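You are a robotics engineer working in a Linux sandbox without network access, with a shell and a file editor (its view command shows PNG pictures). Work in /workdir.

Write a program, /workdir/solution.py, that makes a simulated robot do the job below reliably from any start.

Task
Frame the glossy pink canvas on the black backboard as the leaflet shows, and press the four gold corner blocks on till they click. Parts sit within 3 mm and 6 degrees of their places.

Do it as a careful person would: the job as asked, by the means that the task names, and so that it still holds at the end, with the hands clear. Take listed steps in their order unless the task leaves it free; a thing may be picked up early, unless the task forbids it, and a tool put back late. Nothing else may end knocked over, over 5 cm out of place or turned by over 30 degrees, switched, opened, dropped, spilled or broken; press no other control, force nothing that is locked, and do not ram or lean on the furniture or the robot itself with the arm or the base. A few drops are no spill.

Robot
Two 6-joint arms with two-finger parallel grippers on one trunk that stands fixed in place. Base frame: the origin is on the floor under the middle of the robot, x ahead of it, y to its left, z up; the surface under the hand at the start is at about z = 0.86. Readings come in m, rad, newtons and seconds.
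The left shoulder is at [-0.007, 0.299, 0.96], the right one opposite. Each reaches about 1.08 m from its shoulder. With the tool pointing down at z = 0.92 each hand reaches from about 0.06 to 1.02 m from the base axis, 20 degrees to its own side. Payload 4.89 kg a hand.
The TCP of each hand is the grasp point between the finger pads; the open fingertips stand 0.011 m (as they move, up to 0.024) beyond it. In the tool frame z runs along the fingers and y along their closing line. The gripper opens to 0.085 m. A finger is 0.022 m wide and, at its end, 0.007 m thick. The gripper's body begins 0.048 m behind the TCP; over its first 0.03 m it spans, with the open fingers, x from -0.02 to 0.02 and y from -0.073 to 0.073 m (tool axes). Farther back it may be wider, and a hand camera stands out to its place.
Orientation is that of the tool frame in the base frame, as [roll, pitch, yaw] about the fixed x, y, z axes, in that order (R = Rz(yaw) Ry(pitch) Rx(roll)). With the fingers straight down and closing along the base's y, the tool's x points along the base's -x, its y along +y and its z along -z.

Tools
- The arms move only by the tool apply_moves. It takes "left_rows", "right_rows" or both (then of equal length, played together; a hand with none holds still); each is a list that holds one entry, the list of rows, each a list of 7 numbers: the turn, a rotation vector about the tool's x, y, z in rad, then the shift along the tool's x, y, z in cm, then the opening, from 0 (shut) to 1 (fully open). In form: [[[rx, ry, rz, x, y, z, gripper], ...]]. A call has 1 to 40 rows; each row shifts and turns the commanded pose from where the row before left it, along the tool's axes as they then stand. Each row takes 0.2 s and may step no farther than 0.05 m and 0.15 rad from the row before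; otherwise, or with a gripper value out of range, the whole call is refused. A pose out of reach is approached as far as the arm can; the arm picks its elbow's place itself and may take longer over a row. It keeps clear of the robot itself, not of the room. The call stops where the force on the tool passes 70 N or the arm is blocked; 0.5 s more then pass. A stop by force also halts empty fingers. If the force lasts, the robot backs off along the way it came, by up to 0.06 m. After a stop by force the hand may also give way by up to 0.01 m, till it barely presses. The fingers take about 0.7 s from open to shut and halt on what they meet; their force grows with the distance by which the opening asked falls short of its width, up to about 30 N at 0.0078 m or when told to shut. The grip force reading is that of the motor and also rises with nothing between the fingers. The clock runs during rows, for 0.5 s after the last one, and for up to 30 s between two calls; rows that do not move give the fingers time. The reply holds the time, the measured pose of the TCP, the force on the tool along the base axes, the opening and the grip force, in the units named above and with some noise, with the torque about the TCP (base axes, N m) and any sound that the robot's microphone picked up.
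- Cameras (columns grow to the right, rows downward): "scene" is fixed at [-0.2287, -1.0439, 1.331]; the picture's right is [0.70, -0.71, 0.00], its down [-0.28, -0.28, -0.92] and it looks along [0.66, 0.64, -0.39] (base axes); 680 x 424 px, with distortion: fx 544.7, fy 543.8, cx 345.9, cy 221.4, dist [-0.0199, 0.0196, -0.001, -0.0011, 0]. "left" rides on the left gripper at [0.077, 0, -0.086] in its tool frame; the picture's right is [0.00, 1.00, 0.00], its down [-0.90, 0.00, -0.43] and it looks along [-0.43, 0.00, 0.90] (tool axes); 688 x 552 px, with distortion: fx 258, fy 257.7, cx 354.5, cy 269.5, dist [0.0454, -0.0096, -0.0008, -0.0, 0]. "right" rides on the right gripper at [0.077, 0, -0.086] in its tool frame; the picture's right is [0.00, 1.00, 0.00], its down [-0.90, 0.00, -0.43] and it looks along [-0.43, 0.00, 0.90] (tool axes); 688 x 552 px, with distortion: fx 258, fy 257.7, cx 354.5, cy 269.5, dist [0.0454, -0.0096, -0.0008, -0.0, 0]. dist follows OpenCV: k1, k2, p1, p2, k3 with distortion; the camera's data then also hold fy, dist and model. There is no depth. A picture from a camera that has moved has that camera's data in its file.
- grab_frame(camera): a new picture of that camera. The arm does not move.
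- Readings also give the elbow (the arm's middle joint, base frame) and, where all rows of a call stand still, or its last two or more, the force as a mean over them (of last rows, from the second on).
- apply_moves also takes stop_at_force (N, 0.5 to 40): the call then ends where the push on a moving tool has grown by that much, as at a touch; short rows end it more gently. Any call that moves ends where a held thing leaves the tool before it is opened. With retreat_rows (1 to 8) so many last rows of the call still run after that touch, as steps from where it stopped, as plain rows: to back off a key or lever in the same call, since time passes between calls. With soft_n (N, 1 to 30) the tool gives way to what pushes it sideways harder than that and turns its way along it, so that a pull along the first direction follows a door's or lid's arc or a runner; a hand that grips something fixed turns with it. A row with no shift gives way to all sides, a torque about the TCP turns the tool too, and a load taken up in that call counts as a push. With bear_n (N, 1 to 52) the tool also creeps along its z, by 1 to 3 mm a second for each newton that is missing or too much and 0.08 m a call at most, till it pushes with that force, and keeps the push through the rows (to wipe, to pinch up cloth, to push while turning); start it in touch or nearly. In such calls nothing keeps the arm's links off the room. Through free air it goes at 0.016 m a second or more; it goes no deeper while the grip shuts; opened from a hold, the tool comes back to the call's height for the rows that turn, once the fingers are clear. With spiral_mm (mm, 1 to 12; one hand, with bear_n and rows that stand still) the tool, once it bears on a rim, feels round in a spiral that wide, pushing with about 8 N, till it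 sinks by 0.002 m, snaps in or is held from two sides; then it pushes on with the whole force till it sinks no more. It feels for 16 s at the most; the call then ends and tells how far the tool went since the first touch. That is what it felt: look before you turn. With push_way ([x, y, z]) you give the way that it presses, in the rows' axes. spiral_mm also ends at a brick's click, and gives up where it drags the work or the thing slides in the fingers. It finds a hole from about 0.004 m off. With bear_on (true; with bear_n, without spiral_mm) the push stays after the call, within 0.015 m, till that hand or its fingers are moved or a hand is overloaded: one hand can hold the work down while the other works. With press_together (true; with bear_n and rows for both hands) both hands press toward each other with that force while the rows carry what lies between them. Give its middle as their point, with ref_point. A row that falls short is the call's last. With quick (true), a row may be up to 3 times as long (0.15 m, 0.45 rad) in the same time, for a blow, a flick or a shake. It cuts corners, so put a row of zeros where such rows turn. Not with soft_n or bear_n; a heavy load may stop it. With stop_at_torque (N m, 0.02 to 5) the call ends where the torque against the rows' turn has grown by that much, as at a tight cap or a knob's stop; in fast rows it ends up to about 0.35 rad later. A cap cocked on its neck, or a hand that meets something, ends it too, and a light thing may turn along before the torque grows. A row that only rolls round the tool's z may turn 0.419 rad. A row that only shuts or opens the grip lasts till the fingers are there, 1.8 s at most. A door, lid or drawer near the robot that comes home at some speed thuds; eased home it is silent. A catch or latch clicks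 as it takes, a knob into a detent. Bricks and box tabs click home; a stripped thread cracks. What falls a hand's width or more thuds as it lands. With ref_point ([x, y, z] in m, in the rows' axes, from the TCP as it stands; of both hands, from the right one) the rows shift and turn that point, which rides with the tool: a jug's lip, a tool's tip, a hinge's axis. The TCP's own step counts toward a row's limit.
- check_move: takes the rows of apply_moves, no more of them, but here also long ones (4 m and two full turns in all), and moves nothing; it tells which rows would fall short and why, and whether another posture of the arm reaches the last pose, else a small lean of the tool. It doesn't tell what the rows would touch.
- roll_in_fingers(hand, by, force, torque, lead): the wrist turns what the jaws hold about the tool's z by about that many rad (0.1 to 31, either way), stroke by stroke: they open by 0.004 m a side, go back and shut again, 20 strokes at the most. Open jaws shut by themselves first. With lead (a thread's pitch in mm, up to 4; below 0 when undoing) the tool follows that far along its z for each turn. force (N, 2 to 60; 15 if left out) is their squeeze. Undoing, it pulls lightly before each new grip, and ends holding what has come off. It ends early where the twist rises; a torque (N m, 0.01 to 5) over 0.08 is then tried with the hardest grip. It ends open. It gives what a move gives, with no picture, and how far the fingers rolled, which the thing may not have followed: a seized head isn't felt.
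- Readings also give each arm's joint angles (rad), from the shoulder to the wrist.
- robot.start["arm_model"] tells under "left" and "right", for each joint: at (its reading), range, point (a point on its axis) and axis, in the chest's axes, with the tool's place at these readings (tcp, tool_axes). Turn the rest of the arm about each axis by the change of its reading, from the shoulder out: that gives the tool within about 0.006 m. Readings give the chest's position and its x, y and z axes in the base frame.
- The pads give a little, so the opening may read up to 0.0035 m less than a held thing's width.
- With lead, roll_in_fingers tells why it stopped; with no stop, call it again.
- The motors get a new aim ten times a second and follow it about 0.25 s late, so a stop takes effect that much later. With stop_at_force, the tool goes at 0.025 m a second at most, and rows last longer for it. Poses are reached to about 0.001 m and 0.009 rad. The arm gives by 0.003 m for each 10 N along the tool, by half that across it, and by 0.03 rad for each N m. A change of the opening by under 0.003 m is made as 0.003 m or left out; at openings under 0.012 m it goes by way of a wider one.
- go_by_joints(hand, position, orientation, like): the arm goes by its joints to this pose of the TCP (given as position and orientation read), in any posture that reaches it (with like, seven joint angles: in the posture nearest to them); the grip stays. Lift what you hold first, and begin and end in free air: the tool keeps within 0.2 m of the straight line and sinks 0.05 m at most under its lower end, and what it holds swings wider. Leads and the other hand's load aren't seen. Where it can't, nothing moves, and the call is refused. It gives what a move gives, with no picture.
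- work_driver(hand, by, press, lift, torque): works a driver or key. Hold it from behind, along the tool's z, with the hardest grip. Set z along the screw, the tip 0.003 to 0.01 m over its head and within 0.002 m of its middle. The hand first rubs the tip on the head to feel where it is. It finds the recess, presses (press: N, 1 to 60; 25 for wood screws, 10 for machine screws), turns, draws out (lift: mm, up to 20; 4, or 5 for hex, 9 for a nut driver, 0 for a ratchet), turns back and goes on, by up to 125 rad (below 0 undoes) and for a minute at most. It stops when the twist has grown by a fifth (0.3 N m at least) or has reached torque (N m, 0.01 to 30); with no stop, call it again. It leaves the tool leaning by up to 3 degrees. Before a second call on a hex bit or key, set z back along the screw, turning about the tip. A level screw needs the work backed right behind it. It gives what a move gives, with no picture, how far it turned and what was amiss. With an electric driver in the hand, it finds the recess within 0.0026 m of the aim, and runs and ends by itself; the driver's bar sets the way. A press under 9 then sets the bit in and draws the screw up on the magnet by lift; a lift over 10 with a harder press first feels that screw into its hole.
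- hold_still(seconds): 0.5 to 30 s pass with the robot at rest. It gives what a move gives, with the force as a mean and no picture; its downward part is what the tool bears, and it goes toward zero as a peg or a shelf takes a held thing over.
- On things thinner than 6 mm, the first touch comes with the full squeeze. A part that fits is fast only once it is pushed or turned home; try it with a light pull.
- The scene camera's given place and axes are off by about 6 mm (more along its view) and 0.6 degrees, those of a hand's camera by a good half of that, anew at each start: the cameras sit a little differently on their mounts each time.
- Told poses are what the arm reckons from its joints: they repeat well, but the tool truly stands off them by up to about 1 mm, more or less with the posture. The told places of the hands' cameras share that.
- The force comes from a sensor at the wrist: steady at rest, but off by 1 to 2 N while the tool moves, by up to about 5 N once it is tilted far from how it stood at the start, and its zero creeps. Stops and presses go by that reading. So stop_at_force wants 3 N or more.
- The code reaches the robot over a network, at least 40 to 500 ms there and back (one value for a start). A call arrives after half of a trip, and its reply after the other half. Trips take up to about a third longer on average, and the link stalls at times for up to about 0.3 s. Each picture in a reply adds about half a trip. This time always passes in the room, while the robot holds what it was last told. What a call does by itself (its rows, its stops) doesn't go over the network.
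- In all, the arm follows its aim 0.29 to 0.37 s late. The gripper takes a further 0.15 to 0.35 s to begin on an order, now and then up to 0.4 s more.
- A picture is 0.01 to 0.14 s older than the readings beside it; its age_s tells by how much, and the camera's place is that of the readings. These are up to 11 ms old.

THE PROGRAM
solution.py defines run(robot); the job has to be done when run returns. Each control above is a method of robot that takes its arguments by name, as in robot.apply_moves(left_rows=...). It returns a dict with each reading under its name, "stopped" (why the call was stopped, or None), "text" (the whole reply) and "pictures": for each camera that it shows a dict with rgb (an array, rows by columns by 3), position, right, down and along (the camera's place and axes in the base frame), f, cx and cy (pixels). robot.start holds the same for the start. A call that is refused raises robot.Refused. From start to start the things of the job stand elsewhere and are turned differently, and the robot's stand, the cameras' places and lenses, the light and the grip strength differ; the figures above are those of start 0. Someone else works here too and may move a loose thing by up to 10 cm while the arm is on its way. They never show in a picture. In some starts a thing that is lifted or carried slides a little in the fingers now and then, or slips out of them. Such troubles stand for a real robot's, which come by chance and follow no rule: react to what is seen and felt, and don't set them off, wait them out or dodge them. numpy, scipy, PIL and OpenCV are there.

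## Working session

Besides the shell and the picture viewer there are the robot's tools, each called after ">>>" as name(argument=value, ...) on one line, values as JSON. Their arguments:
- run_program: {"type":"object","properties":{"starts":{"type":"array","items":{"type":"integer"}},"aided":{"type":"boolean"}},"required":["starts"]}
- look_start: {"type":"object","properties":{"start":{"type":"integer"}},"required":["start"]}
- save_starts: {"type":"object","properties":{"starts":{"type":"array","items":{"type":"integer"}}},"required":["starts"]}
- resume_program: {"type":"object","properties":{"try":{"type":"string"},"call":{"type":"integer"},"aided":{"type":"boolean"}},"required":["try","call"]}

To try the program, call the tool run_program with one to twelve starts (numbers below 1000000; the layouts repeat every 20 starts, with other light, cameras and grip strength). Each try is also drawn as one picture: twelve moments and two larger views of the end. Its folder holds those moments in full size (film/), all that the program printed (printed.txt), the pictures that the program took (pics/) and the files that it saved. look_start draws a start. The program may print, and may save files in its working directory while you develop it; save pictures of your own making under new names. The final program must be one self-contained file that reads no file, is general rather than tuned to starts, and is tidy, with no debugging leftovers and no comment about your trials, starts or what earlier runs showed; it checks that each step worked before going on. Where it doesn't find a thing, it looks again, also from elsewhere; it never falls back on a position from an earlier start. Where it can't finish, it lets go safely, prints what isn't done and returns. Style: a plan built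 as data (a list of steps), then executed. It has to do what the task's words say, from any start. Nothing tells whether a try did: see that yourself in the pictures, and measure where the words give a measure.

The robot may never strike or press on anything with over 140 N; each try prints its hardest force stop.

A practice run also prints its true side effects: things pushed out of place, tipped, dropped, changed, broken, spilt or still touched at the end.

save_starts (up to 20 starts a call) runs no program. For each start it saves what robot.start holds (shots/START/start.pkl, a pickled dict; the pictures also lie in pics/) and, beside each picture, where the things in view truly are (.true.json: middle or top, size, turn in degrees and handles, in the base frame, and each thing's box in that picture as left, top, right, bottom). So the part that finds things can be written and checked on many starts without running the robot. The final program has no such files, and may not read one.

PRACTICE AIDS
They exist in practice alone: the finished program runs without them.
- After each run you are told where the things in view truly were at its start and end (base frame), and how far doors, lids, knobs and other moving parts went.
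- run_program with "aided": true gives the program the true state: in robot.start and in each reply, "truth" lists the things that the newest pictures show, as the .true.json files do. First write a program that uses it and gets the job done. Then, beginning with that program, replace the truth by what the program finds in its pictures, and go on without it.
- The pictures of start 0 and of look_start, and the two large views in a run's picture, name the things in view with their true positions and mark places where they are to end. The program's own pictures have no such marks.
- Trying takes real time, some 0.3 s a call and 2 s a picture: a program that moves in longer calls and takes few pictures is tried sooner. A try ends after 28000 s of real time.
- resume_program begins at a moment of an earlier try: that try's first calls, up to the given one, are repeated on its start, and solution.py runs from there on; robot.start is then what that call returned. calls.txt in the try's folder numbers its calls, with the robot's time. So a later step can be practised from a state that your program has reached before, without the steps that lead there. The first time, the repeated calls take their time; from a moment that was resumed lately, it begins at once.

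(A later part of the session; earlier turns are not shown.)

```bash
cd /workdir; cat $(ls -d runs/* | tail -1)/printed.txt | grep -v look | grep -v '^   t.*\] op [0-9.]*$' | cut -c1-150
```

```text
board [ 390.5 -170.5  860.1] rpy[0.  0.  0.1] 0.9933809396716794
bar [ 405.5 -305.1  859.9] rpy[-0.  -0.   0.1] 0.8069597169544294
0.018
TRUE frame bar [0.406, -0.305, 0.943] 0.0 0
inhand [-0.2  0.9 57.5] rpy[ 179.8   -0.3 -179.9] 0.9733854506873845
TRUE frame bar [0.392, -0.26, 0.909] 0.0 1
inhand [-0.3 -0.1 55.8] rpy[-180.    -0.9 -179.9] 0.9772442243834816
board [ 391.1 -170.9  860.1] rpy[0. 0. 0.] 0.987626623884667
offset (0, 0)
   t102 r [ 390.5 -261.4  926.9] e[ 0.5 -0.7  4.6] F[0.1, -1.1, 0.4] op 18.0 stop_at_force stopped in row 6 (right hand): the force on the tool change
  height 2.580622794861709 [0.0, 0.0, 0.07]
offset (0, 0.001)
   t106 r [ 390.7 -259.8  926.9] e[ 0.7 -0.1  4.6] F[-0.6, -0.2, 0.5] op 18.0 stop_at_force stopped in row 6 (right hand): the force on the tool chang
  height 2.580622794861709 [0.04, -0.13, 0.01]
offset (0, -0.001)
   t110 r [ 390.1 -261.4  937.4] e[ 0.1  0.3 15.1] F[-0.5, -0.3, 0.3] op 18.0 stop_at_force stopped in row 3 (right hand): the force on the tool chang
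  height 13.080622794861663 [0.14, 0.02, -0.01]
offset (0, 0.002)
   t114 r [ 390.2 -259.3  937.3] e[ 0.2 -0.6 15. ] F[-0.2, -0.3, 0.5] op 18.0 stop_at_force stopped in row 3 (right hand): the force on the tool chang
  height 12.980622794861674 [0.02, 0.0, 0.04]
offset (0, -0.002)
   t118 r [ 389.2 -263.   938.7] e[-0.8 -0.3 16.4] F[-0.1, -0.2, 0.6] op 18.0 stop_at_force stopped in row 2 (right hand): the force on the tool chang
  height 14.38062279486163 [0.07, 0.02, 0.0]
offset (0.0015, 0)
   t122 r [ 391.1 -260.9  938.3] e[-0.4 -0.2 16. ] F[-0.9, -0.6, 0.5] op 18.0 stop_at_force stopped in row 3 (right hand): the force on the tool chang
  height 13.980622794861674 [0.11, -0.04, 0.01]
offset (-0.0015, 0)
   t126 r [ 389.1 -260.6  936.8] e[ 0.6  0.1 14.5] F[-0.3, -0.4, -0.8] op 18.0 stop_at_force stopped in row 3 (right hand): the force on the tool chan
  height 12.480622794861729 [0.09, -0.04, 0.01]
offset (0.003, 0)
   t130 r [ 393.1 -260.7  938.6] e[ 0.1 -0.  16.3] F[-0.2, -0.5, 0.4] op 18.0 stop_at_force stopped in row 3 (right hand): the force on the tool chang
  height 14.280622794861642 [0.09, -0.1, 0.02]
offset (0, 0)
   t134 r [ 389.1 -260.1  937.2] e[-0.9  0.6 14.9] F[-0.6, -0.3, 0.3] op 18.0 stop_at_force stopped in row 3 (right hand): the force on the tool chang
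  height 12.880622794861685 [0.06, -0.04, 0.02]
TRUE frame bar [0.39, -0.26, 0.892] 0.0 0
TRUE frame backboard [0.39, -0.169, 0.876] -90.0 0
bar [ 394.6 -350.8  860. ] rpy[ 0.  -0.  -2.9] 0.8734948434408994
0.018
TRUE frame bar [0.395, -0.351, 0.943] -3.0 2
inhand [-0.3  0.8 59.6] rpy[ 179.8    0.5 -180. ] 0.920651806639077
TRUE frame bar [0.302, -0.169, 0.91] 90.0 2
inhand [-1.1  0.7 58.2] rpy[ 179.8    0.  -179.8] 0.9864257538439049
board [ 389.3 -171.1  860.1] rpy[ 0.   0.  -0.2] 0.9266910023415474
offset (0, 0)
   t153 r [ 300.  -171.   939.3] e[-0.1  0.8 14.5] F[-0.2, 0.3, 0.6] op 18.0 stop_at_force stopped in row 4 (right hand): the force on the tool change
  height 12.500954823884802 [-0.03, -0.08, 0.01]
TRUE frame bar [0.299, -0.169, 0.892] 90.0 0
TRUE frame backboard [0.39, -0.169, 0.876] -90.0 0
bar [ 400.5 -389.2  860. ] rpy[-0.  -0.  -0.1] 0.9117213285079903
0.018
TRUE frame bar [0.401, -0.389, 0.943] 0.0 1
inhand [ 0.6  0.5 57.6] rpy[179.9  -0.3 180. ] 0.9737620359088645
TRUE frame bar [0.389, -0.08, 0.91] 0.0 1
inhand [ 0.2  0.2 57. ] rpy[ 180.    -0.4 -179.9] 0.9793185860129573
board [ 388.1 -171.   860.5] rpy[-0.  -0.  -0.1] 0.8372235437475318
offset (0, 0)
   t173 r [387.8 -81.7 938.4] e[-0.1 -0.5 14.4] F[0.1, -0.4, 0.8] op 18.0 stop_at_force stopped in row 4 (right hand): the force on the tool changed b
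  height 12.37906934647015 [0.09, 0.01, 0.02]
TRUE frame bar [0.389, -0.086, 0.903] 1.0 14
TRUE frame backboard [0.39, -0.169, 0.876] -90.0 0
bar [ 443.3 -446.5  860. ] rpy[ -0.    0.  -12.1] 0.8870587163785014
0.018
TRUE frame bar [0.443, -0.447, 0.944] -12.0 0
inhand [ 0.8  0.2 57.3] rpy[ 179.9   -0.4 -179.9] 0.9801719384775808
TRUE frame bar [0.479, -0.173, 0.918] -90.0 15
inhand [-0.9 -0.1 58.9] rpy[-180.     0.6 -179.7] 0.635827164512945
board [ 387.1 -172.1  860.5] rpy[-0. -0. -0.] 0.6537315821808042
offset (0, 0)
   t194 r [ 477.1 -172.6  933.1] e[-0.1 -0.8  7.2] F[-0.4, -0.4, -0.6] op 18.0 stop_at_force stopped in row 5 (right hand): the force on the tool chan
  height 5.173730534194232 [0.08, -0.05, 0.02]
TRUE frame bar [0.526, -0.177, 0.874] -108.0 96
TRUE frame backboard [0.39, -0.169, 0.876] -90.0 0
[([0.39, -0.169, 0.876], -90.0), ([0.39, -0.17, 0.892], -89.0), ([0.39, -0.26, 0.892], -1.0), ([0.299, -0.169, 0.892], 90.0), ([0.392, -0.08, 0.9], 2.
```

```bash
cd /workdir; ls; ls dev runs; cat dev/p1_geom.py
```

```text
dev
pics
runs
shots
solution.py
start0
v
dev:
e1.py
e2.py
e3.py
e4.py
e5.py
hooks.py
m1.pkl
m1.py
m2.py
meas.py
mont.py
off.py
p1_geom.py
p2_vision.py
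p3_arms.py
xbase.py

runs:
002_start0
003_start0
004_start0
005_start0
006_start0
"""Frames the canvas: canvas on the riser, four bars on their dowels, four corner blocks on their pins."""
import itertools

import cv2
import numpy as np
from scipy import ndimage
from scipy.spatial.transform import Rotation

HANDS = ("left", "right")
OTHER = {"left": "right", "right": "left"}
TABLE = 0.86
FULL_OPENING = 0.085
QUARTER = np.pi / 2
X, Y, Z = np.eye(3)
DOWN = np.diag([-1.0, 1.0, -1.0])


class Setback(Exception):
    """A step did not come out as it should."""


# ---------------------------------------------------------------- poses

def turn(vector):
    return Rotation.from_rotvec(vector).as_matrix()


def rotvec(matrix):
    return Rotation.from_matrix(matrix[:3, :3]).as_rotvec()


def pose(place=(0, 0, 0), axes=np.eye(3)):
    out = np.eye(4)
    out[:3, :3], out[:3, 3] = axes, place
    return out


def flat(x, y, z, yaw):
    return pose((x, y, z), turn(Z * yaw))


def carry(frame, points):
    return points @ frame[:3, :3].T + frame[:3, 3]


def inverse(frame):
    return pose(-frame[:3, :3].T @ frame[:3, 3], frame[:3, :3].T)


def nudged(frame, change):
    """The frame shifted and turned along its own axes."""
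    return frame @ pose(change[:3], turn(change[3:]))


def shifted(frame, shift):
    """The frame shifted along the base axes."""
    return pose(shift) @ frame


def at_height(frame, z):
    return shifted(frame, Z * (z - frame[2, 3]))


def yaw_of(frame):
    return np.arctan2(frame[1, 0], frame[0, 0])


def wrapped(angle, period=2 * np.pi):
    return (angle + period / 2) % period - period / 2


def norm(vector):
    return np.linalg.norm(vector, axis=-1)


def gap(a, b):
    return norm(a[:3, 3] - b[:3, 3])


def pointing(heading, tilt=0.0, lean=0.0):
    """Tool axes: fingers down, camera behind, then tilted toward the heading and leaned sideways."""
    return turn(Z * heading) @ turn(-Y * tilt) @ turn(X * lean) @ DOWN


def swing_and_heading(frame):
    """Splits the tool's axes into a heading and the shortest swing away from straight down."""
    axis = np.cross(-Z, frame[:3, 2])
    swing = axis / max(norm(axis), 1e-9) * np.arctan2(norm(axis), -frame[2, 2])
    return swing, yaw_of(turn(-swing) @ frame[:3, :3] @ DOWN)


# ---------------------------------------------------------------- shapes

def slab(length, width, foot, top, x=0.0, y=0.0):
    return (x - length / 2, y - width / 2, foot), (x + length / 2, y + width / 2, top)


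class Shape:
    """A part made of boxes, with points sampled along their edges."""

    def __init__(self, boxes, step=0.005):
        self.boxes = np.array(boxes, float)
        points, along, faces, widths = [], [], [], []
        axes = np.eye(3)
        for box, a, (i, j) in itertools.product(self.boxes, range(3), itertools.product((0, 1), repeat=2)):
            b, c = (a + 1) % 3, (a + 2) % 3
            size = box[1] - box[0]
            count = int(size[a] / step)
            for k in range(count):
                point = box[0] + size * (axes[a] * (k + 1) / (count + 1) + axes[b] * i + axes[c] * j)
                points.append(point)
                along.append(axes[a])
                faces.append((axes[b] * (2 * i - 1), axes[c] * (2 * j - 1)))
                widths.append((size[c], size[b]))
        self.points, self.along, self.faces, self.widths = map(np.array, (points, along, faces, widths))

    def hides(self, points, eye, margin):
        """Which points lie behind this shape, seen from the eye (all in the shape's frame)."""
        way = eye - points
        way[np.abs(way) < 1e-9] = 1e-9
        a = (self.boxes[:, :1] - margin - points) / way
        b = (self.boxes[:, 1:] + margin - points) / way
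        enter, leave = np.minimum(a, b).max(2), np.maximum(a, b).min(2)
        return ((enter < leave) & (leave > 0) & (enter < 1)).any(0)

    def distance(self, points):
        outside = np.maximum(self.boxes[:, :1] - points, points - self.boxes[:, 1:])
        return (norm(np.maximum(outside, 0)) + np.minimum(outside.max(2), 0)).min(0)


BOARD_TOP, LEDGE, RISER_TOP, PIN_TOP, DOWEL_TOP, PIN_RING = 0.0085, 0.0225, 0.032, 0.0235, 0.0205, 0.09
CANVAS_SIDE, CANVAS_HEIGHT, STAND_HEIGHT = 0.15, 0.018, 0.03
BAR_LENGTH, BAR_WIDTH, BAR_HEIGHT = 0.161, 0.018, 0.046
SHAFT, SHAFT_LENGTH, CAP, BLOCK_HEIGHT = 0.019, 0.046, 0.03, 0.056

BOARD = Shape([slab(0.204, 0.204, 0, BOARD_TOP), slab(0.1, 0.1, BOARD_TOP, LEDGE),
               slab(0.075, 0.075, LEDGE, RISER_TOP)])
CANVAS = Shape([slab(CANVAS_SIDE, CANVAS_SIDE, 0, CANVAS_HEIGHT)])
STAND = Shape([slab(0.1, 0.1, 0, STAND_HEIGHT)])
BAR = Shape([slab(BAR_LENGTH, BAR_WIDTH, 0, BAR_HEIGHT)], 0.003)
BLOCK = Shape([slab(SHAFT, SHAFT, 0, SHAFT_LENGTH), slab(CAP, CAP, SHAFT_LENGTH, BLOCK_HEIGHT)], 0.0025)
HOLDER = Shape([slab(0.208, 0.04, 0, 0.008)] + [slab(0.006, 0.006, 0.008, 0.02, x) for x in (-0.078, -0.026, 0.026, 0.078)],
               0.0125)

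CANVAS_SEAT = flat(0, 0, LEDGE, 0)
BAR_SEATS = [flat(0, 0, 0, k * QUARTER) @ flat(0, PIN_RING, BOARD_TOP, 0) for k in range(4)]
BLOCK_SEATS = [flat(0, 0, 0, k * QUARTER) @ flat(PIN_RING, PIN_RING, BOARD_TOP, 0) for k in range(4)]


def tip_reach(opening):
    """How far the fingertips stand beyond the TCP; they swing on an arc."""
    return np.sqrt(0.057 ** 2 - (opening / 2 - 0.0055) ** 2) - 0.033


def gripper_shape(opening):
    tip, half = tip_reach(opening), opening / 2
    boxes = [((-0.04, -0.04, -0.25), (0.04, 0.04, -0.08)), ((-0.02, -0.04, -0.08), (0.02, 0.04, -0.048)),
             ((-0.06, -0.02, -0.11), (-0.03, 0.02, -0.07))]
    for side in (1, -1):
        for x, inner, outer, back, front in ((0.011, half, half + 0.008, tip - 0.025, tip),
                                             (0.013, half, half + 0.018, tip - 0.045, tip - 0.025),
                                             (0.02, half / 2, 0.056 + 0.4 * half, -0.08, tip - 0.045)):
            y = sorted((side * inner, side * outer))
            boxes.append(((-x, y[0], back), (x, y[1], front)))
    return Shape(boxes, 1.0)
```

```bash
cd /workdir; cat dev/p2_vision.py; cat dev/p3_arms.py; cat dev/hooks.py; cat dev/off.py; cat dev/mont.py
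```

```text
# ---------------------------------------------------------------- pictures

class View:
    """A picture of a hand's camera, with the grippers that may stand in it."""

    def __init__(self, picture, hand, arms):
        self.hand, self.mount = hand, arms.mount[hand]
        self.image = cv2.GaussianBlur(picture["rgb"].astype(np.float32), (0, 0), 0.8)
        self.told = pose(picture["position"], np.array([picture["right"], picture["down"], picture["along"]]).T)
        self.bias = arms.bias[hand]
        self.focal = np.array([picture["f"], picture.get("fy", picture["f"])])
        self.middle = np.array([picture["cx"], picture["cy"]])
        self.dist = np.array(picture.get("dist", np.zeros(5)))
        self.tool = arms.pose(hand)
        self.grippers = [(gripper_shape(arms.opening(h)), arms.pose(h)) for h in HANDS]
        self.grain = max(1.0, float(np.median(norm(self.image[:, 2:] - self.image[:, :-2]))) / 2)

    def camera(self, mount=None):
        return shifted(nudged(self.told, self.mount if mount is None else mount), self.bias)

    def project(self, points, mount=None):
        seen = carry(inverse(self.camera(mount)), points)
        depth = np.maximum(seen[..., 2], 1e-3)
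        x, y = np.clip(seen[..., 0] / depth, -2, 2), np.clip(seen[..., 1] / depth, -2, 2)
        k1, k2, p1, p2, k3 = self.dist
        r = x * x + y * y
        bend = 1 + r * (k1 + r * (k2 + r * k3))
        return np.stack([x * bend + 2 * p1 * x * y + p2 * (r + 2 * x * x),
                         y * bend + 2 * p2 * x * y + p1 * (r + 2 * y * y)], -1) * self.focal + self.middle

    def inside(self, pixels, border=4):
        return ((pixels > border) & (pixels < np.array(self.image.shape[1::-1]) - 1 - border)).all(-1)

    def sample(self, pixels, image=None):
        """The picture's values at an array of pixels of shape (rows, columns, 2)."""
        return cv2.remap(self.image if image is None else image, pixels.astype(np.float32), None,
                         cv2.INTER_LINEAR, borderMode=cv2.BORDER_REPLICATE)

    def in_sight(self, points, others=()):
        eye = self.camera()[:3, 3]
        free = self.inside(self.project(points))
        for shape, frame in [*self.grippers, *others]:
            back = inverse(frame)
            free &= ~shape.hides(carry(back, points), carry(back, eye), 0.0012)
        return free

    def edges(self, shape, frame, others=()):
        """The shape's visible edge points: their numbers, pixels, and normals in the picture."""
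        eye = carry(inverse(frame), self.camera()[:3, 3])
        sight = eye - shape.points
        facing = np.einsum("nkj,nj->nk", shape.faces, sight) / norm(sight)[:, None]
        breadth = facing * shape.widths / norm(sight)[:, None] * self.focal[0]
        outline = facing.min(1) < 0
        clear = (facing.max(1) > 0) & (outline | (breadth.min(1) > 3))
        index = np.flatnonzero(clear & ~shape.hides(shape.points, eye, -1e-4))
        index = index[self.in_sight(carry(frame, shape.points[index]), others)]
        pixels = self.project(carry(frame, shape.points[index]))
        run = self.project(carry(frame, shape.points[index] + 1e-3 * shape.along[index])) - pixels
        keep = norm(run) > 0.2 * self.focal[0] * 1e-3 / norm(sight[index])
        return index[keep], pixels[keep], run[keep, ::-1] * (-1, 1) / norm(run[keep])[:, None]

    def seek(self, pixels, normals, reach):
        """The strongest nearby edge along each normal: its offset in pixels and its strength over the grain."""
        if not len(pixels):
            return np.zeros(0), np.zeros(0)
        steps = np.arange(-reach - 1, reach + 1.01, 0.5)
        line = pixels[:, None] + normals[:, None] * steps[:, None]
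        side = normals[:, None, ::-1] * (-1.5, 1.5)
        profile = (self.sample(line - side) + self.sample(line) + self.sample(line + side)) / 3
        slope, steps = norm(profile[:, 2:] - profile[:, :-2]), steps[1:-1]
        left, middle, right = slope[:, :-2], slope[:, 1:-1], slope[:, 2:]
        merit = np.sqrt(middle) * (middle >= left) * (middle >= right) * np.exp(-0.5 * (steps[1:-1] / reach) ** 2)
        best = (np.arange(len(pixels)), merit.argmax(1))
        fine = (left[best] - right[best]) / np.minimum(left[best] - 2 * middle[best] + right[best], -1e-6) / 4
        return steps[1:-1][best[1]] + np.clip(fine, -0.5, 0.5), middle[best] * (merit[best] > 0) / self.grain


def fit(views, parts, start, spread, others=(), reaches=(8, 6, 4, 3, 2, 2), mount=None):
    """Moves a frame till the edges of its parts lie on the pictures' edges.

    parts lists (shape, pose in the frame); spread is the doubt about the frame along and about its own axes.
    With a mount, that of the views' camera is fitted too, in place. Gives the frame and the share of edges met.
    """
    spread = np.array([*spread, *(MOUNT_DOUBT if mount is not None else ())], float)
    state = np.zeros(len(spread))
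    if mount is not None:
        state[6:] = mount
    share = 0.0
    for reach in reaches:
        frame, found = nudged(start, state[:6]), []
        for view in views:
            points, aims, normals, weights = [], [], [], []
            for k, (shape, seat) in enumerate(parts):
                rest = [(s, frame @ p) for n, (s, p) in enumerate(parts) if n != k]
                index, pixels, normal = view.edges(shape, frame @ seat, [*others, *rest])
                offset, strength = view.seek(pixels, normal, reach)
                points.append(carry(seat, shape.points[index]))
                aims.append(pixels + normal * offset[:, None])
                normals.append(normal)
                weights.append(np.clip(strength / 2 - 0.75, 0, 1))
            found.append([np.concatenate(item) for item in (points, aims, normals, weights)])
        weight = np.concatenate([item[3] for item in found])
        if len(weight) < 12:
            return start, 0.0

        def misses(s):
            moved, camera = nudged(start, s[:6]), s[6:] if mount is not None else None
            return np.concatenate([((view.project(carry(moved, p), camera) - aim) * n).sum(1)
                                   for view, (p, aim, n, _) in zip(views, found)])

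        miss = misses(state)
        slopes = np.array([(misses(state + step) - miss) * 1e3 for step in np.diag(spread * 1e-3)]).T
        step = np.zeros(len(state))
        for _ in range(6):
            trust = weight / (1 + ((miss + slopes @ step) / (reach / 4)) ** 2) * min(1.0, (2 / reach) ** 2)
            step = -np.linalg.solve(slopes.T @ (slopes * trust[:, None]) + np.eye(len(state)),
                                    slopes.T @ (miss * trust) + state / spread)
        state += step * spread
        if mount is not None:
            mount[:] = state[6:]
        share = float(np.mean(weight * np.exp(-0.5 * (miss + slopes @ step) ** 2)))
    return nudged(start, state[:6]), share


MOUNT_DOUBT = (0.004, 0.004, 0.004, 0.006, 0.006, 0.006)
ITSELF = np.eye(4)


# ---------------------------------------------------------------- arms

CAMERA = np.array([0.077, 0.0, -0.086])


class Arms:
    """Both arms, moved by poses in the base frame."""

    def __init__(self, robot):
        self.robot, self.reading = robot, robot.start
        self.mount = {hand: np.zeros(6) for hand in HANDS}
        self.bias = {hand: np.zeros(3) for hand in HANDS}
        self.grip = {hand: self.opening(hand) for hand in HANDS}

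    def pose(self, hand):
        axes = Rotation.from_euler("xyz", self.reading[hand + "_orientation"]).as_matrix()
        return pose(self.reading[hand + "_position"] + self.bias[hand], axes)

    def opening(self, hand):
        return float(np.clip(self.reading[hand + "_opening"], 0, FULL_OPENING))

    def force(self, hand):
        return np.array(self.reading[hand + "_wrist_force"])

    def look(self, hand):
        reply = self.robot.grab_frame(camera=hand)
        self.reading = {**self.reading, **reply}
        return View(reply["pictures"][hand], hand, self)

    def path(self, hand, goals, step):
        """Poses from the tool's through the goals; the heading never passes through the wrist's stop."""
        poses = [self.pose(hand)]
        for goal in goals:
            here = poses[-1]
            (swing, heading), (last_swing, last_heading) = swing_and_heading(here), swing_and_heading(goal)
            angle = np.hypot(norm(last_swing - swing), last_heading - heading)
            count = int(max(gap(here, goal) / step, angle / 0.12)) + 1
            for t in np.arange(1, count + 1) / count:
                axes = turn(swing + t * (last_swing - swing)) @ pointing(heading + t * (last_heading - heading))
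                poses.append(pose(here[:3, 3] + t * (goal[:3, 3] - here[:3, 3]), axes))
        return poses

    def rows(self, hand, poses):
        steps = [inverse(a) @ b for a, b in zip(poses, poses[1:])]
        opening = min(1.0, self.grip[hand] / FULL_OPENING)
        return [[*map(float, rotvec(s)), *map(float, s[:3, 3] * 100), opening] for s in steps]

    def play(self, paths, rest=0, **options):
        """Runs the paths together; gives the reason of a stop, if any."""
        count = max(map(len, paths.values())) + rest
        rows = {hand: self.rows(hand, poses + poses[-1:] * (count - len(poses))) for hand, poses in paths.items()}
        for first in range(0, count - 1, 40):
            self.reading = self.robot.apply_moves(
                **{hand + "_rows": [rows[hand][first:first + 40]] for hand in rows}, **options)
            if self.reading["stopped"]:
                break
        return self.reading["stopped"]

    def move(self, hand, *goals, step=0.04, **options):
        return self.play({hand: self.path(hand, goals, step)}, **options)

    def move_both(self, goals, step=0.04, **options):
        return self.play({hand: self.path(hand, way, step) for hand, way in goals.items()}, **options)

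    def settle(self, hand, goal, **options):
        """Goes to the goal and takes out what the arm falls short by."""
        for _ in range(3):
            stopped = self.move(hand, goal, **options)
            here = self.pose(hand)
            if stopped or gap(here, goal) < 0.0003 and norm(rotvec(inverse(here) @ goal)) < 0.004:
                break
        return stopped

    def set_grip(self, hand, opening):
        self.grip[hand] = opening
        self.play({hand: [self.pose(hand)]}, rest=1)
        return self.opening(hand)


def eye_on(target, distance, heading, tilt=0.0, above=0.2):
    """The tool's pose at which its camera sees the target at that distance, a little above the picture's middle."""
    axes = pointing(heading, tilt)
    sight = np.array([-np.sin(0.443 - above), 0, np.cos(0.443 - above)])
    return pose(target - axes @ (CAMERA + sight * distance), axes)


# ---- dev hooks
import pickle, time
np.set_printoptions(precision=4, suppress=True, linewidth=170)
TRUTH = []
_look, _play = Arms.look, Arms.play
COUNT = [0]
VERBOSE = [True]
def look(self, hand):
    v = _look(self, hand); COUNT[0] += 1; v.number = COUNT[0]
    if self.reading.get('truth'): TRUTH[:] = self.reading['truth']
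    pic = self.reading['pictures'][hand]
    pickle.dump(dict(pic=pic, hand=hand, reading={k: x for k, x in self.reading.items() if k != 'pictures'}, mount={h: m.copy() for h, m in self.mount.items()}, bias={h: m.copy() for h, m in self.bias.items()}), open('v%03d.pkl' % COUNT[0], 'wb'))
    if VERBOSE[0]: print('   look', COUNT[0], hand)
    return v
def play(self, paths, rest=0, **o):
    s = _play(self, paths, rest, **o); r = self.reading
    extra = [l for l in r['text'].split('\n') if not l.startswith(('left_', 'right_', 'chest', 'clock')) and 'joints allow' not in l]
    if VERBOSE[0]:
        print('   t%.0f' % r['clock'], *['%s %s e%s F%s op %.1f' % (h[0], np.round(self.pose(h)[:3, 3] * 1000, 1), np.round((self.pose(h) - p[-1])[:3, 3] * 1000, 1), r[h + '_wrist_force'], r[h + '_opening'] * 1000) for h, p in paths.items()], *o.keys(), *extra)
    return s
Arms.look, Arms.play = look, play
def fmt(T):
    return '%s rpy%s' % (np.round(T[:3, 3] * 1000, 1), np.round(Rotation.from_matrix(T[:3, :3]).as_euler('xyz', degrees=True), 1))
def true_poses(things, name):
    out = []
    for t in things:
        if t['name'] != name: continue
        c, yaw = np.array(t['centre']), np.radians(t['yaw'])
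        if name == 'corner block':
            out.append(pose(c, turn(Z * (yaw + np.pi)) @ turn(Y * np.radians(t['tilt']))) @ pose((0, 0, -0.0285)))
        else:
            out.append(flat(c[0], c[1], c[2] - t['size'][2] / 2, yaw))
    return out
import os,sys,glob,json
src=''.join(open('/workdir/dev/'+f).read() for f in ('p1_geom.py','p2_vision.py','p2b_find.py','p3_arms.py','hooks.py') if os.path.exists('/workdir/dev/'+f))
exec(compile(src,'lib','exec'))
class FakeRobot:
    def __init__(s,r): s.start=r
def load(run,n,mount=None,bias=None):
    d=pickle.load(open(glob.glob(f'/workdir/runs/{run}*')[0]+'/v%03d.pkl'%n,'rb')); a=Arms(FakeRobot(d['reading'])); a.mount=mount or d['mount']; a.bias=bias or d['bias']
    v=View(d['pic'],d['hand'],a); v.rgb=d['pic']['rgb']; v.truth=d['reading'].get('truth'); v.arms=a; v.reading=d['reading']; return v
def draw(v,items,sc=2,crop=None,others=(),allpts=False):
    im=cv2.resize(v.rgb[:,:,::-1],None,fx=sc,fy=sc,interpolation=cv2.INTER_CUBIC)
    cols=[(255,0,0),(0,0,255),(0,255,0),(255,0,255),(255,255,0)]
    for k,(s,T) in enumerate(items):
        px=v.project(carry(T,s.points)) if allpts else v.edges(s,T,[*others,*[it for j,it in enumerate(items) if j!=k]])[1]
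        for u in px: cv2.circle(im,tuple(int(a) for a in((u+.5)*sc)),1,cols[k%5],-1)
    if crop is not None:
        if len(crop)==3:
            c=v.project(np.array(crop[0])); x0=int(np.clip(c[0]-crop[1]//2,0,688-crop[1])); y0=int(np.clip(c[1]-crop[2]//2,0,552-crop[2])); crop=(x0,y0,x0+crop[1],y0+crop[2])
        im=im[int(crop[1]*sc):int(crop[3]*sc),int(crop[0]*sc):int(crop[2]*sc)]
    return im
def sheet(ims,cols,name='a.jpg'):
    ims=list(ims)
    while len(ims)%cols: ims.append(ims[0]*0)
    cv2.imwrite('/workdir/v/'+name,np.vstack([np.hstack(ims[i:i+cols]) for i in range(0,len(ims),cols)]))
import sys,cv2,numpy as np
# mont.py out cols scale x0 y0 x1 y1 files...
out=sys.argv[1]; cols=int(sys.argv[2]); sc=float(sys.argv[3]); x0,y0,x1,y1=map(int,sys.argv[4:8])
ims=[]
for f in sys.argv[8:]:
    i=cv2.imread(f); i=cv2.copyMakeBorder(i,0,max(0,y1-i.shape[0]),0,max(0,x1-i.shape[1]),0)
    i=cv2.resize(i[y0:y1,x0:x1],None,fx=sc,fy=sc,interpolation=cv2.INTER_CUBIC if sc>1 else cv2.INTER_AREA)
    cv2.putText(i,f.split('/')[-1][:-4],(3,14),0,0.5,(255,0,0),1); ims.append(i)
while len(ims)%cols: ims.append(ims[0]*0)
cv2.imwrite(out,np.vstack([np.hstack(ims[i:i+cols]) for i in range(0,len(ims),cols)]))
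```

```bash
cd /workdir; cat dev/e3.py; echo ------; cat dev/e4.py; echo ------; cat dev/e5.py
```

```text
def calibrate(a, board):
    out = {}
    for hand in HANDS:
        side = 1 if hand == 'left' else -1
        a.move(OTHER[hand], pose((0.38, board[1, 3] - side * 0.3, 1.16), pointing(0)))
        views = []
        a.move(hand, pose((*board[:2, 3], 1.14), pointing(0)))
        for heading, tilt, dist in ((side * 1.5, -0.15, 0.21), (0, 0.3, 0.24), (-side * 1.5, -0.15, 0.21)):
            a.move(hand, eye_on(board[:3, 3] + Z * 0.02, dist, heading, tilt)); views.append(a.look(hand))
        T, share = fit(views, [(BOARD, ITSELF)], board, (.005, .005, .003, .002, .002, .03), reaches=(14, 10, 7, 5, 3, 2, 2), mount=a.mount[hand])
        print(hand, fmt(T), share, a.mount[hand]); out[hand] = T
        a.move(hand, at_height(a.pose(hand), 1.14))
    mean = (out['left'][:3, 3] + out['right'][:3, 3]) / 2; mean[2] = TABLE
    for h in HANDS: a.bias[h][:] = mean - out[h][:3, 3]
    return flat(*mean, (yaw_of(out['left']) + yaw_of(out['right'])) / 2)
def square(T): return T @ flat(0, 0, 0, wrapped(yaw_of(T), QUARTER) - yaw_of(T))
def run(robot):
    a = Arms(robot); tr = robot.start['truth']
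    board = square(true_poses(tr, 'frame backboard')[0]); canvas = square(true_poses(tr, 'glossy pink canvas')[0])
    board = calibrate(a, board)
    def hands(T, out, up):
        return {h: T @ pose((0, s * (0.075 + 0.011 + out), 0.004 + tip_reach(0.06) + up), pointing(-s * QUARTER)) for h, s in (('left', 1), ('right', -1))}
    a.grip = {h: 0.06 for h in HANDS}
    a.move('left', hands(canvas, 0.01, 0.15)['left'])
    a.move_both({h: [p] for h, p in hands(canvas, 0.01, 0.06).items()})
    vs = [a.look(h) for h in HANDS]
    canvas, share = fit(vs, [(CANVAS, ITSELF)], canvas, (.005, .005, .002, .005, .005, .03)); print('canvas', fmt(canvas), share)
    for v in vs: print(fmt(fit([v], [(CANVAS, ITSELF)], canvas, (.005, .005, .0005, .002, .002, .03))[0]))
    a.move_both({h: [p] for h, p in hands(canvas, 0.005, 0.0).items()}, step=0.02)
    a.move_both({h: [p] for h, p in hands(canvas, 0.0005, 0.0).items()})
    def ref():
        l, r = a.pose('left'), a.pose('right'); return [float(x) for x in carry(inverse(r), (l[:3, 3] + r[:3, 3]) / 2)]
    a.play({h: [a.pose(h)] for h in HANDS}, rest=6, bear_n=10, press_together=True, ref_point=ref())
    def shift(d, n, **o):
        return a.play({h: [shifted(a.pose(h), np.array(d) * k / n) for k in range(n + 1)] for h in HANDS}, **o)
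    shift((0, 0, 0.02), 4, bear_n=10, press_together=True, ref_point=ref())
    vs = [a.look(h) for h in HANDS]
    c2, share = fit(vs, [(CANVAS, ITSELF)], shifted(canvas, Z * 0.02), (.005, .005, .005, .03, .03, .03)); print('canvas', fmt(c2), share)
    goal = board @ CANVAS_SEAT
    d = goal[:3, 3] + Z * 0.025 - c2[:3, 3]
    shift(d, 12, bear_n=10, press_together=True, ref_point=ref())
    vs = [a.look(h) for h in HANDS]
    c3, share = fit(vs, [(CANVAS, ITSELF)], shifted(c2, d), (.005, .005, .005, .03, .03, .03)); print('canvas', fmt(c3), share)
    b, share = fit(vs, [(BOARD, ITSELF)], board, (.005, .005, .0005, .001, .001, .03), [(CANVAS, c3)]); print('board', fmt(b), share)
    # rigid correction in position mode
    M = (b @ CANVAS_SEAT @ pose((0, 0, 0.014))) @ inverse(c3)
    a.move_both({h: [M @ a.pose(h)] for h in HANDS}, step=0.005)
    shift((0, 0, -0.016), 8, stop_at_force=5)
    vs = [a.look(h) for h in HANDS]
    c4, share = fit(vs, [(CANVAS, ITSELF)], goal, (.005, .005, .005, .03, .03, .03)); print('canvas', fmt(c4), share)
    a.move_both({h: [a.pose(h) @ pose((0.006, 0, 0)), a.pose(h) @ pose((0.006, 0, -0.07))] for h in HANDS}, step=0.02)
    vs = [a.look(h) for h in HANDS]
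    c4, share = fit(vs, [(CANVAS, ITSELF)], goal, (.005, .005, .005, .03, .03, .03)); print('canvas', fmt(c4), share)
    b, share = fit(vs, [(BOARD, ITSELF)], board, (.005, .005, .0005, .001, .001, .03), [(CANVAS, c4)]); print('board', fmt(b), share)
------
def preset(a):
    a.mount['left'][:]=[0.0018,0.0007,0.0003,-0.0007,0.0031,0.0012]; a.mount['right'][:]=[-0.0043,0.0015,-0.006,-0.0007,0.0009,0.0035]
    a.bias['left'][:]=[-.0007,.001,.0015]; a.bias['right'][:]=[.0007,-.001,.0007]
def tc(a):
    a.look('left'); t=[t for t in TRUTH if 'canvas' in t['name']][0]; print('TRUE',t['centre'],t['yaw'],t['tilt'],'sep',round(gap(a.pose('left'),a.pose('right'))*1000,1))
def run(robot):
    a = Arms(robot); preset(a)
    canvas=flat(.3882,.034,.89,.019); board=flat(.3921,-.1619,.86,-.002)
    def hands(T, out, up, tilt, under):
        # the finger's inner edge touches the canvas's lower edge 'under' from its tip
        return {h: T @ pose((0, s * (0.075 + out), up), pointing(-s * QUARTER, tilt)) @ pose((0.011, 0, -(tip_reach(0.06) - under))) for h, s in (('left', 1), ('right', -1))}
    def go(T,out,up,tilt,under,**o): return a.move_both({h:[p] for h,p in hands(T,out,up,tilt,under).items()},**o)
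    a.grip={h:0.06 for h in HANDS}
    go(canvas,.005,.03,0,0); go(canvas,.005,0,0,0.0); go(canvas,-.003,0,0,0.0,step=.003); tc(a)
    go(canvas,-.003,.01,0,0.0,step=.003); tc(a)
    a.play({h:[a.pose(h)] for h in HANDS},rest=20); tc(a)
    go(canvas,-.003,.0,0,0.0,step=.003); go(canvas,.008,0,0,0,step=.003); tc(a)
    go(canvas,.008,.02,.35,.006); go(canvas,.008,0,.35,.006); go(canvas,-.001,0,.35,.006,step=.003); tc(a)
    go(canvas,-.002,.025,.35,.006,step=.003); tc(a)
    a.play({h:[a.pose(h)] for h in HANDS},rest=20); tc(a)
    goal=board@CANVAS_SEAT
    go(goal,-.002,.03,.35,.006,step=.008); tc(a); a.look('right')
    go(goal,-.002,.012,.35,.006,step=.004); tc(a)
    go(goal,-.002,.0,.35,.006,step=.002); tc(a); a.look('right')
    go(goal,.008,.0,.35,.006,step=.002); tc(a)
    go(goal,.008,.07,.35,.006); tc(a); a.look('right')
    print(TRUTH)
------
def preset(a):
    a.mount['left'][:]=[0.0018,0.0007,0.0003,-0.0007,0.0031,0.0012]; a.mount['right'][:]=[-0.0043,0.0015,-0.006,-0.0007,0.0009,0.0035]
    a.bias['left'][:]=[-.0007,.001,.0015]; a.bias['right'][:]=[.0007,-.001,.0007]
def tr(name,near):
    t=min([t for t in TRUTH if t['name']==name],key=lambda t:norm(np.array(t['centre'])-near[:3,3])); print('TRUE',name,t['centre'],t['yaw'],t['tilt'])
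def run(robot):
    a = Arms(robot); preset(a); h='right'
    board=flat(.3905,-.171,.86,-.002)
    a.move('left',at_height(a.pose('left'),1.1),pose((.38,.2,1.14),pointing(0)))
    a.move(h,at_height(a.pose(h),1.0),eye_on(board[:3,3]+Z*.02,.21,0,-.15)); v=a.look(h)
    board,s=fit([v],[(BOARD,ITSELF)],board,(.005,.005,.0003,.001,.001,.03),[(CANVAS,board@CANVAS_SEAT)]); print('board',fmt(board),s)
    parts=[(BOARD,ITSELF)]; cv=(CANVAS,board@CANVAS_SEAT)
    bars=[flat(.406,-.305,.86,0),flat(.395,-.351,.86,-.05),flat(.401,-.39,.86,0),flat(.443,-.447,.86,-.21)]
    for k,(bar,seat) in enumerate(zip(bars,(2,1,0,3))):
        G=pose((0,0,BAR_HEIGHT-.012+tip_reach(.018)),DOWN)
        a.grip[h]=.034
        a.move(h,at_height(a.pose(h),.99),shifted(bar@G,Z*.05)); v=a.look(h)
        bar,s=fit([v],[(BAR,ITSELF)],bar,(.005,.005,.0003,.002,.002,.03),[(BAR,b) for b in bars[k+1:]]); print('bar',fmt(bar),s)
        a.settle(h,bar@G,step=.02); print(a.set_grip(h,0))
        a.move(h,shifted(a.pose(h),Z*.06),step=.02); v=a.look(h); tr('frame bar',a.pose(h))
        held,s=fit([v],[(BAR,ITSELF)],v.tool@inverse(G),(.004,.001,.002,.01,.03,.005)); print('inhand',fmt(inverse(v.tool)@held),s)
        S=BAR_SEATS[seat]
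        if abs(yaw_of(board@S))>2: S=S@flat(0,0,0,np.pi)
        a.move(h,at_height(board@S@G,.98),shifted(board@S@G,Z*.018)); v=a.look(h); tr('frame bar',a.pose(h))
        held,s=fit([v],[(BAR,ITSELF)],v.tool@inverse(G),(.004,.001,.002,.01,.03,.005)); print('inhand',fmt(inverse(v.tool)@held),s)
        board,s=fit([v],parts,board,(.005,.005,.0003,.001,.001,.03),[cv,(BAR,held)]); print('board',fmt(board),s)
        goal=board@S@inverse(held)@v.tool
        offs=[(0,0)] if k else [(0,0),(0,.001),(0,-.001),(0,.002),(0,-.002),(.0015,0),(-.0015,0),(.003,0),(0,0)]
        for o in offs:
            g=shifted(goal,np.array([*o,0])); print('offset',o)
            a.settle(h,shifted(g,Z*.015))
            a.move(h,shifted(g,-Z*.002),step=.003,stop_at_force=6)
            print('  height',(a.pose(h)[2,3]-g[2,3])*1000, a.reading['right_torque'])
        a.set_grip(h,.028); a.move(h,shifted(a.pose(h),Z*.05)); v=a.look(h); tr('frame bar',board@S); tr('frame backboard',board)
        parts.append((BAR,S))
    a.move(h,eye_on(board[:3,3]+Z*.02,.24,0,-.15)); v=a.look(h)
    print([(t['centre'],t['yaw']) for t in TRUTH if 'frame' in t['name'] or 'canvas' in t['name']])
```

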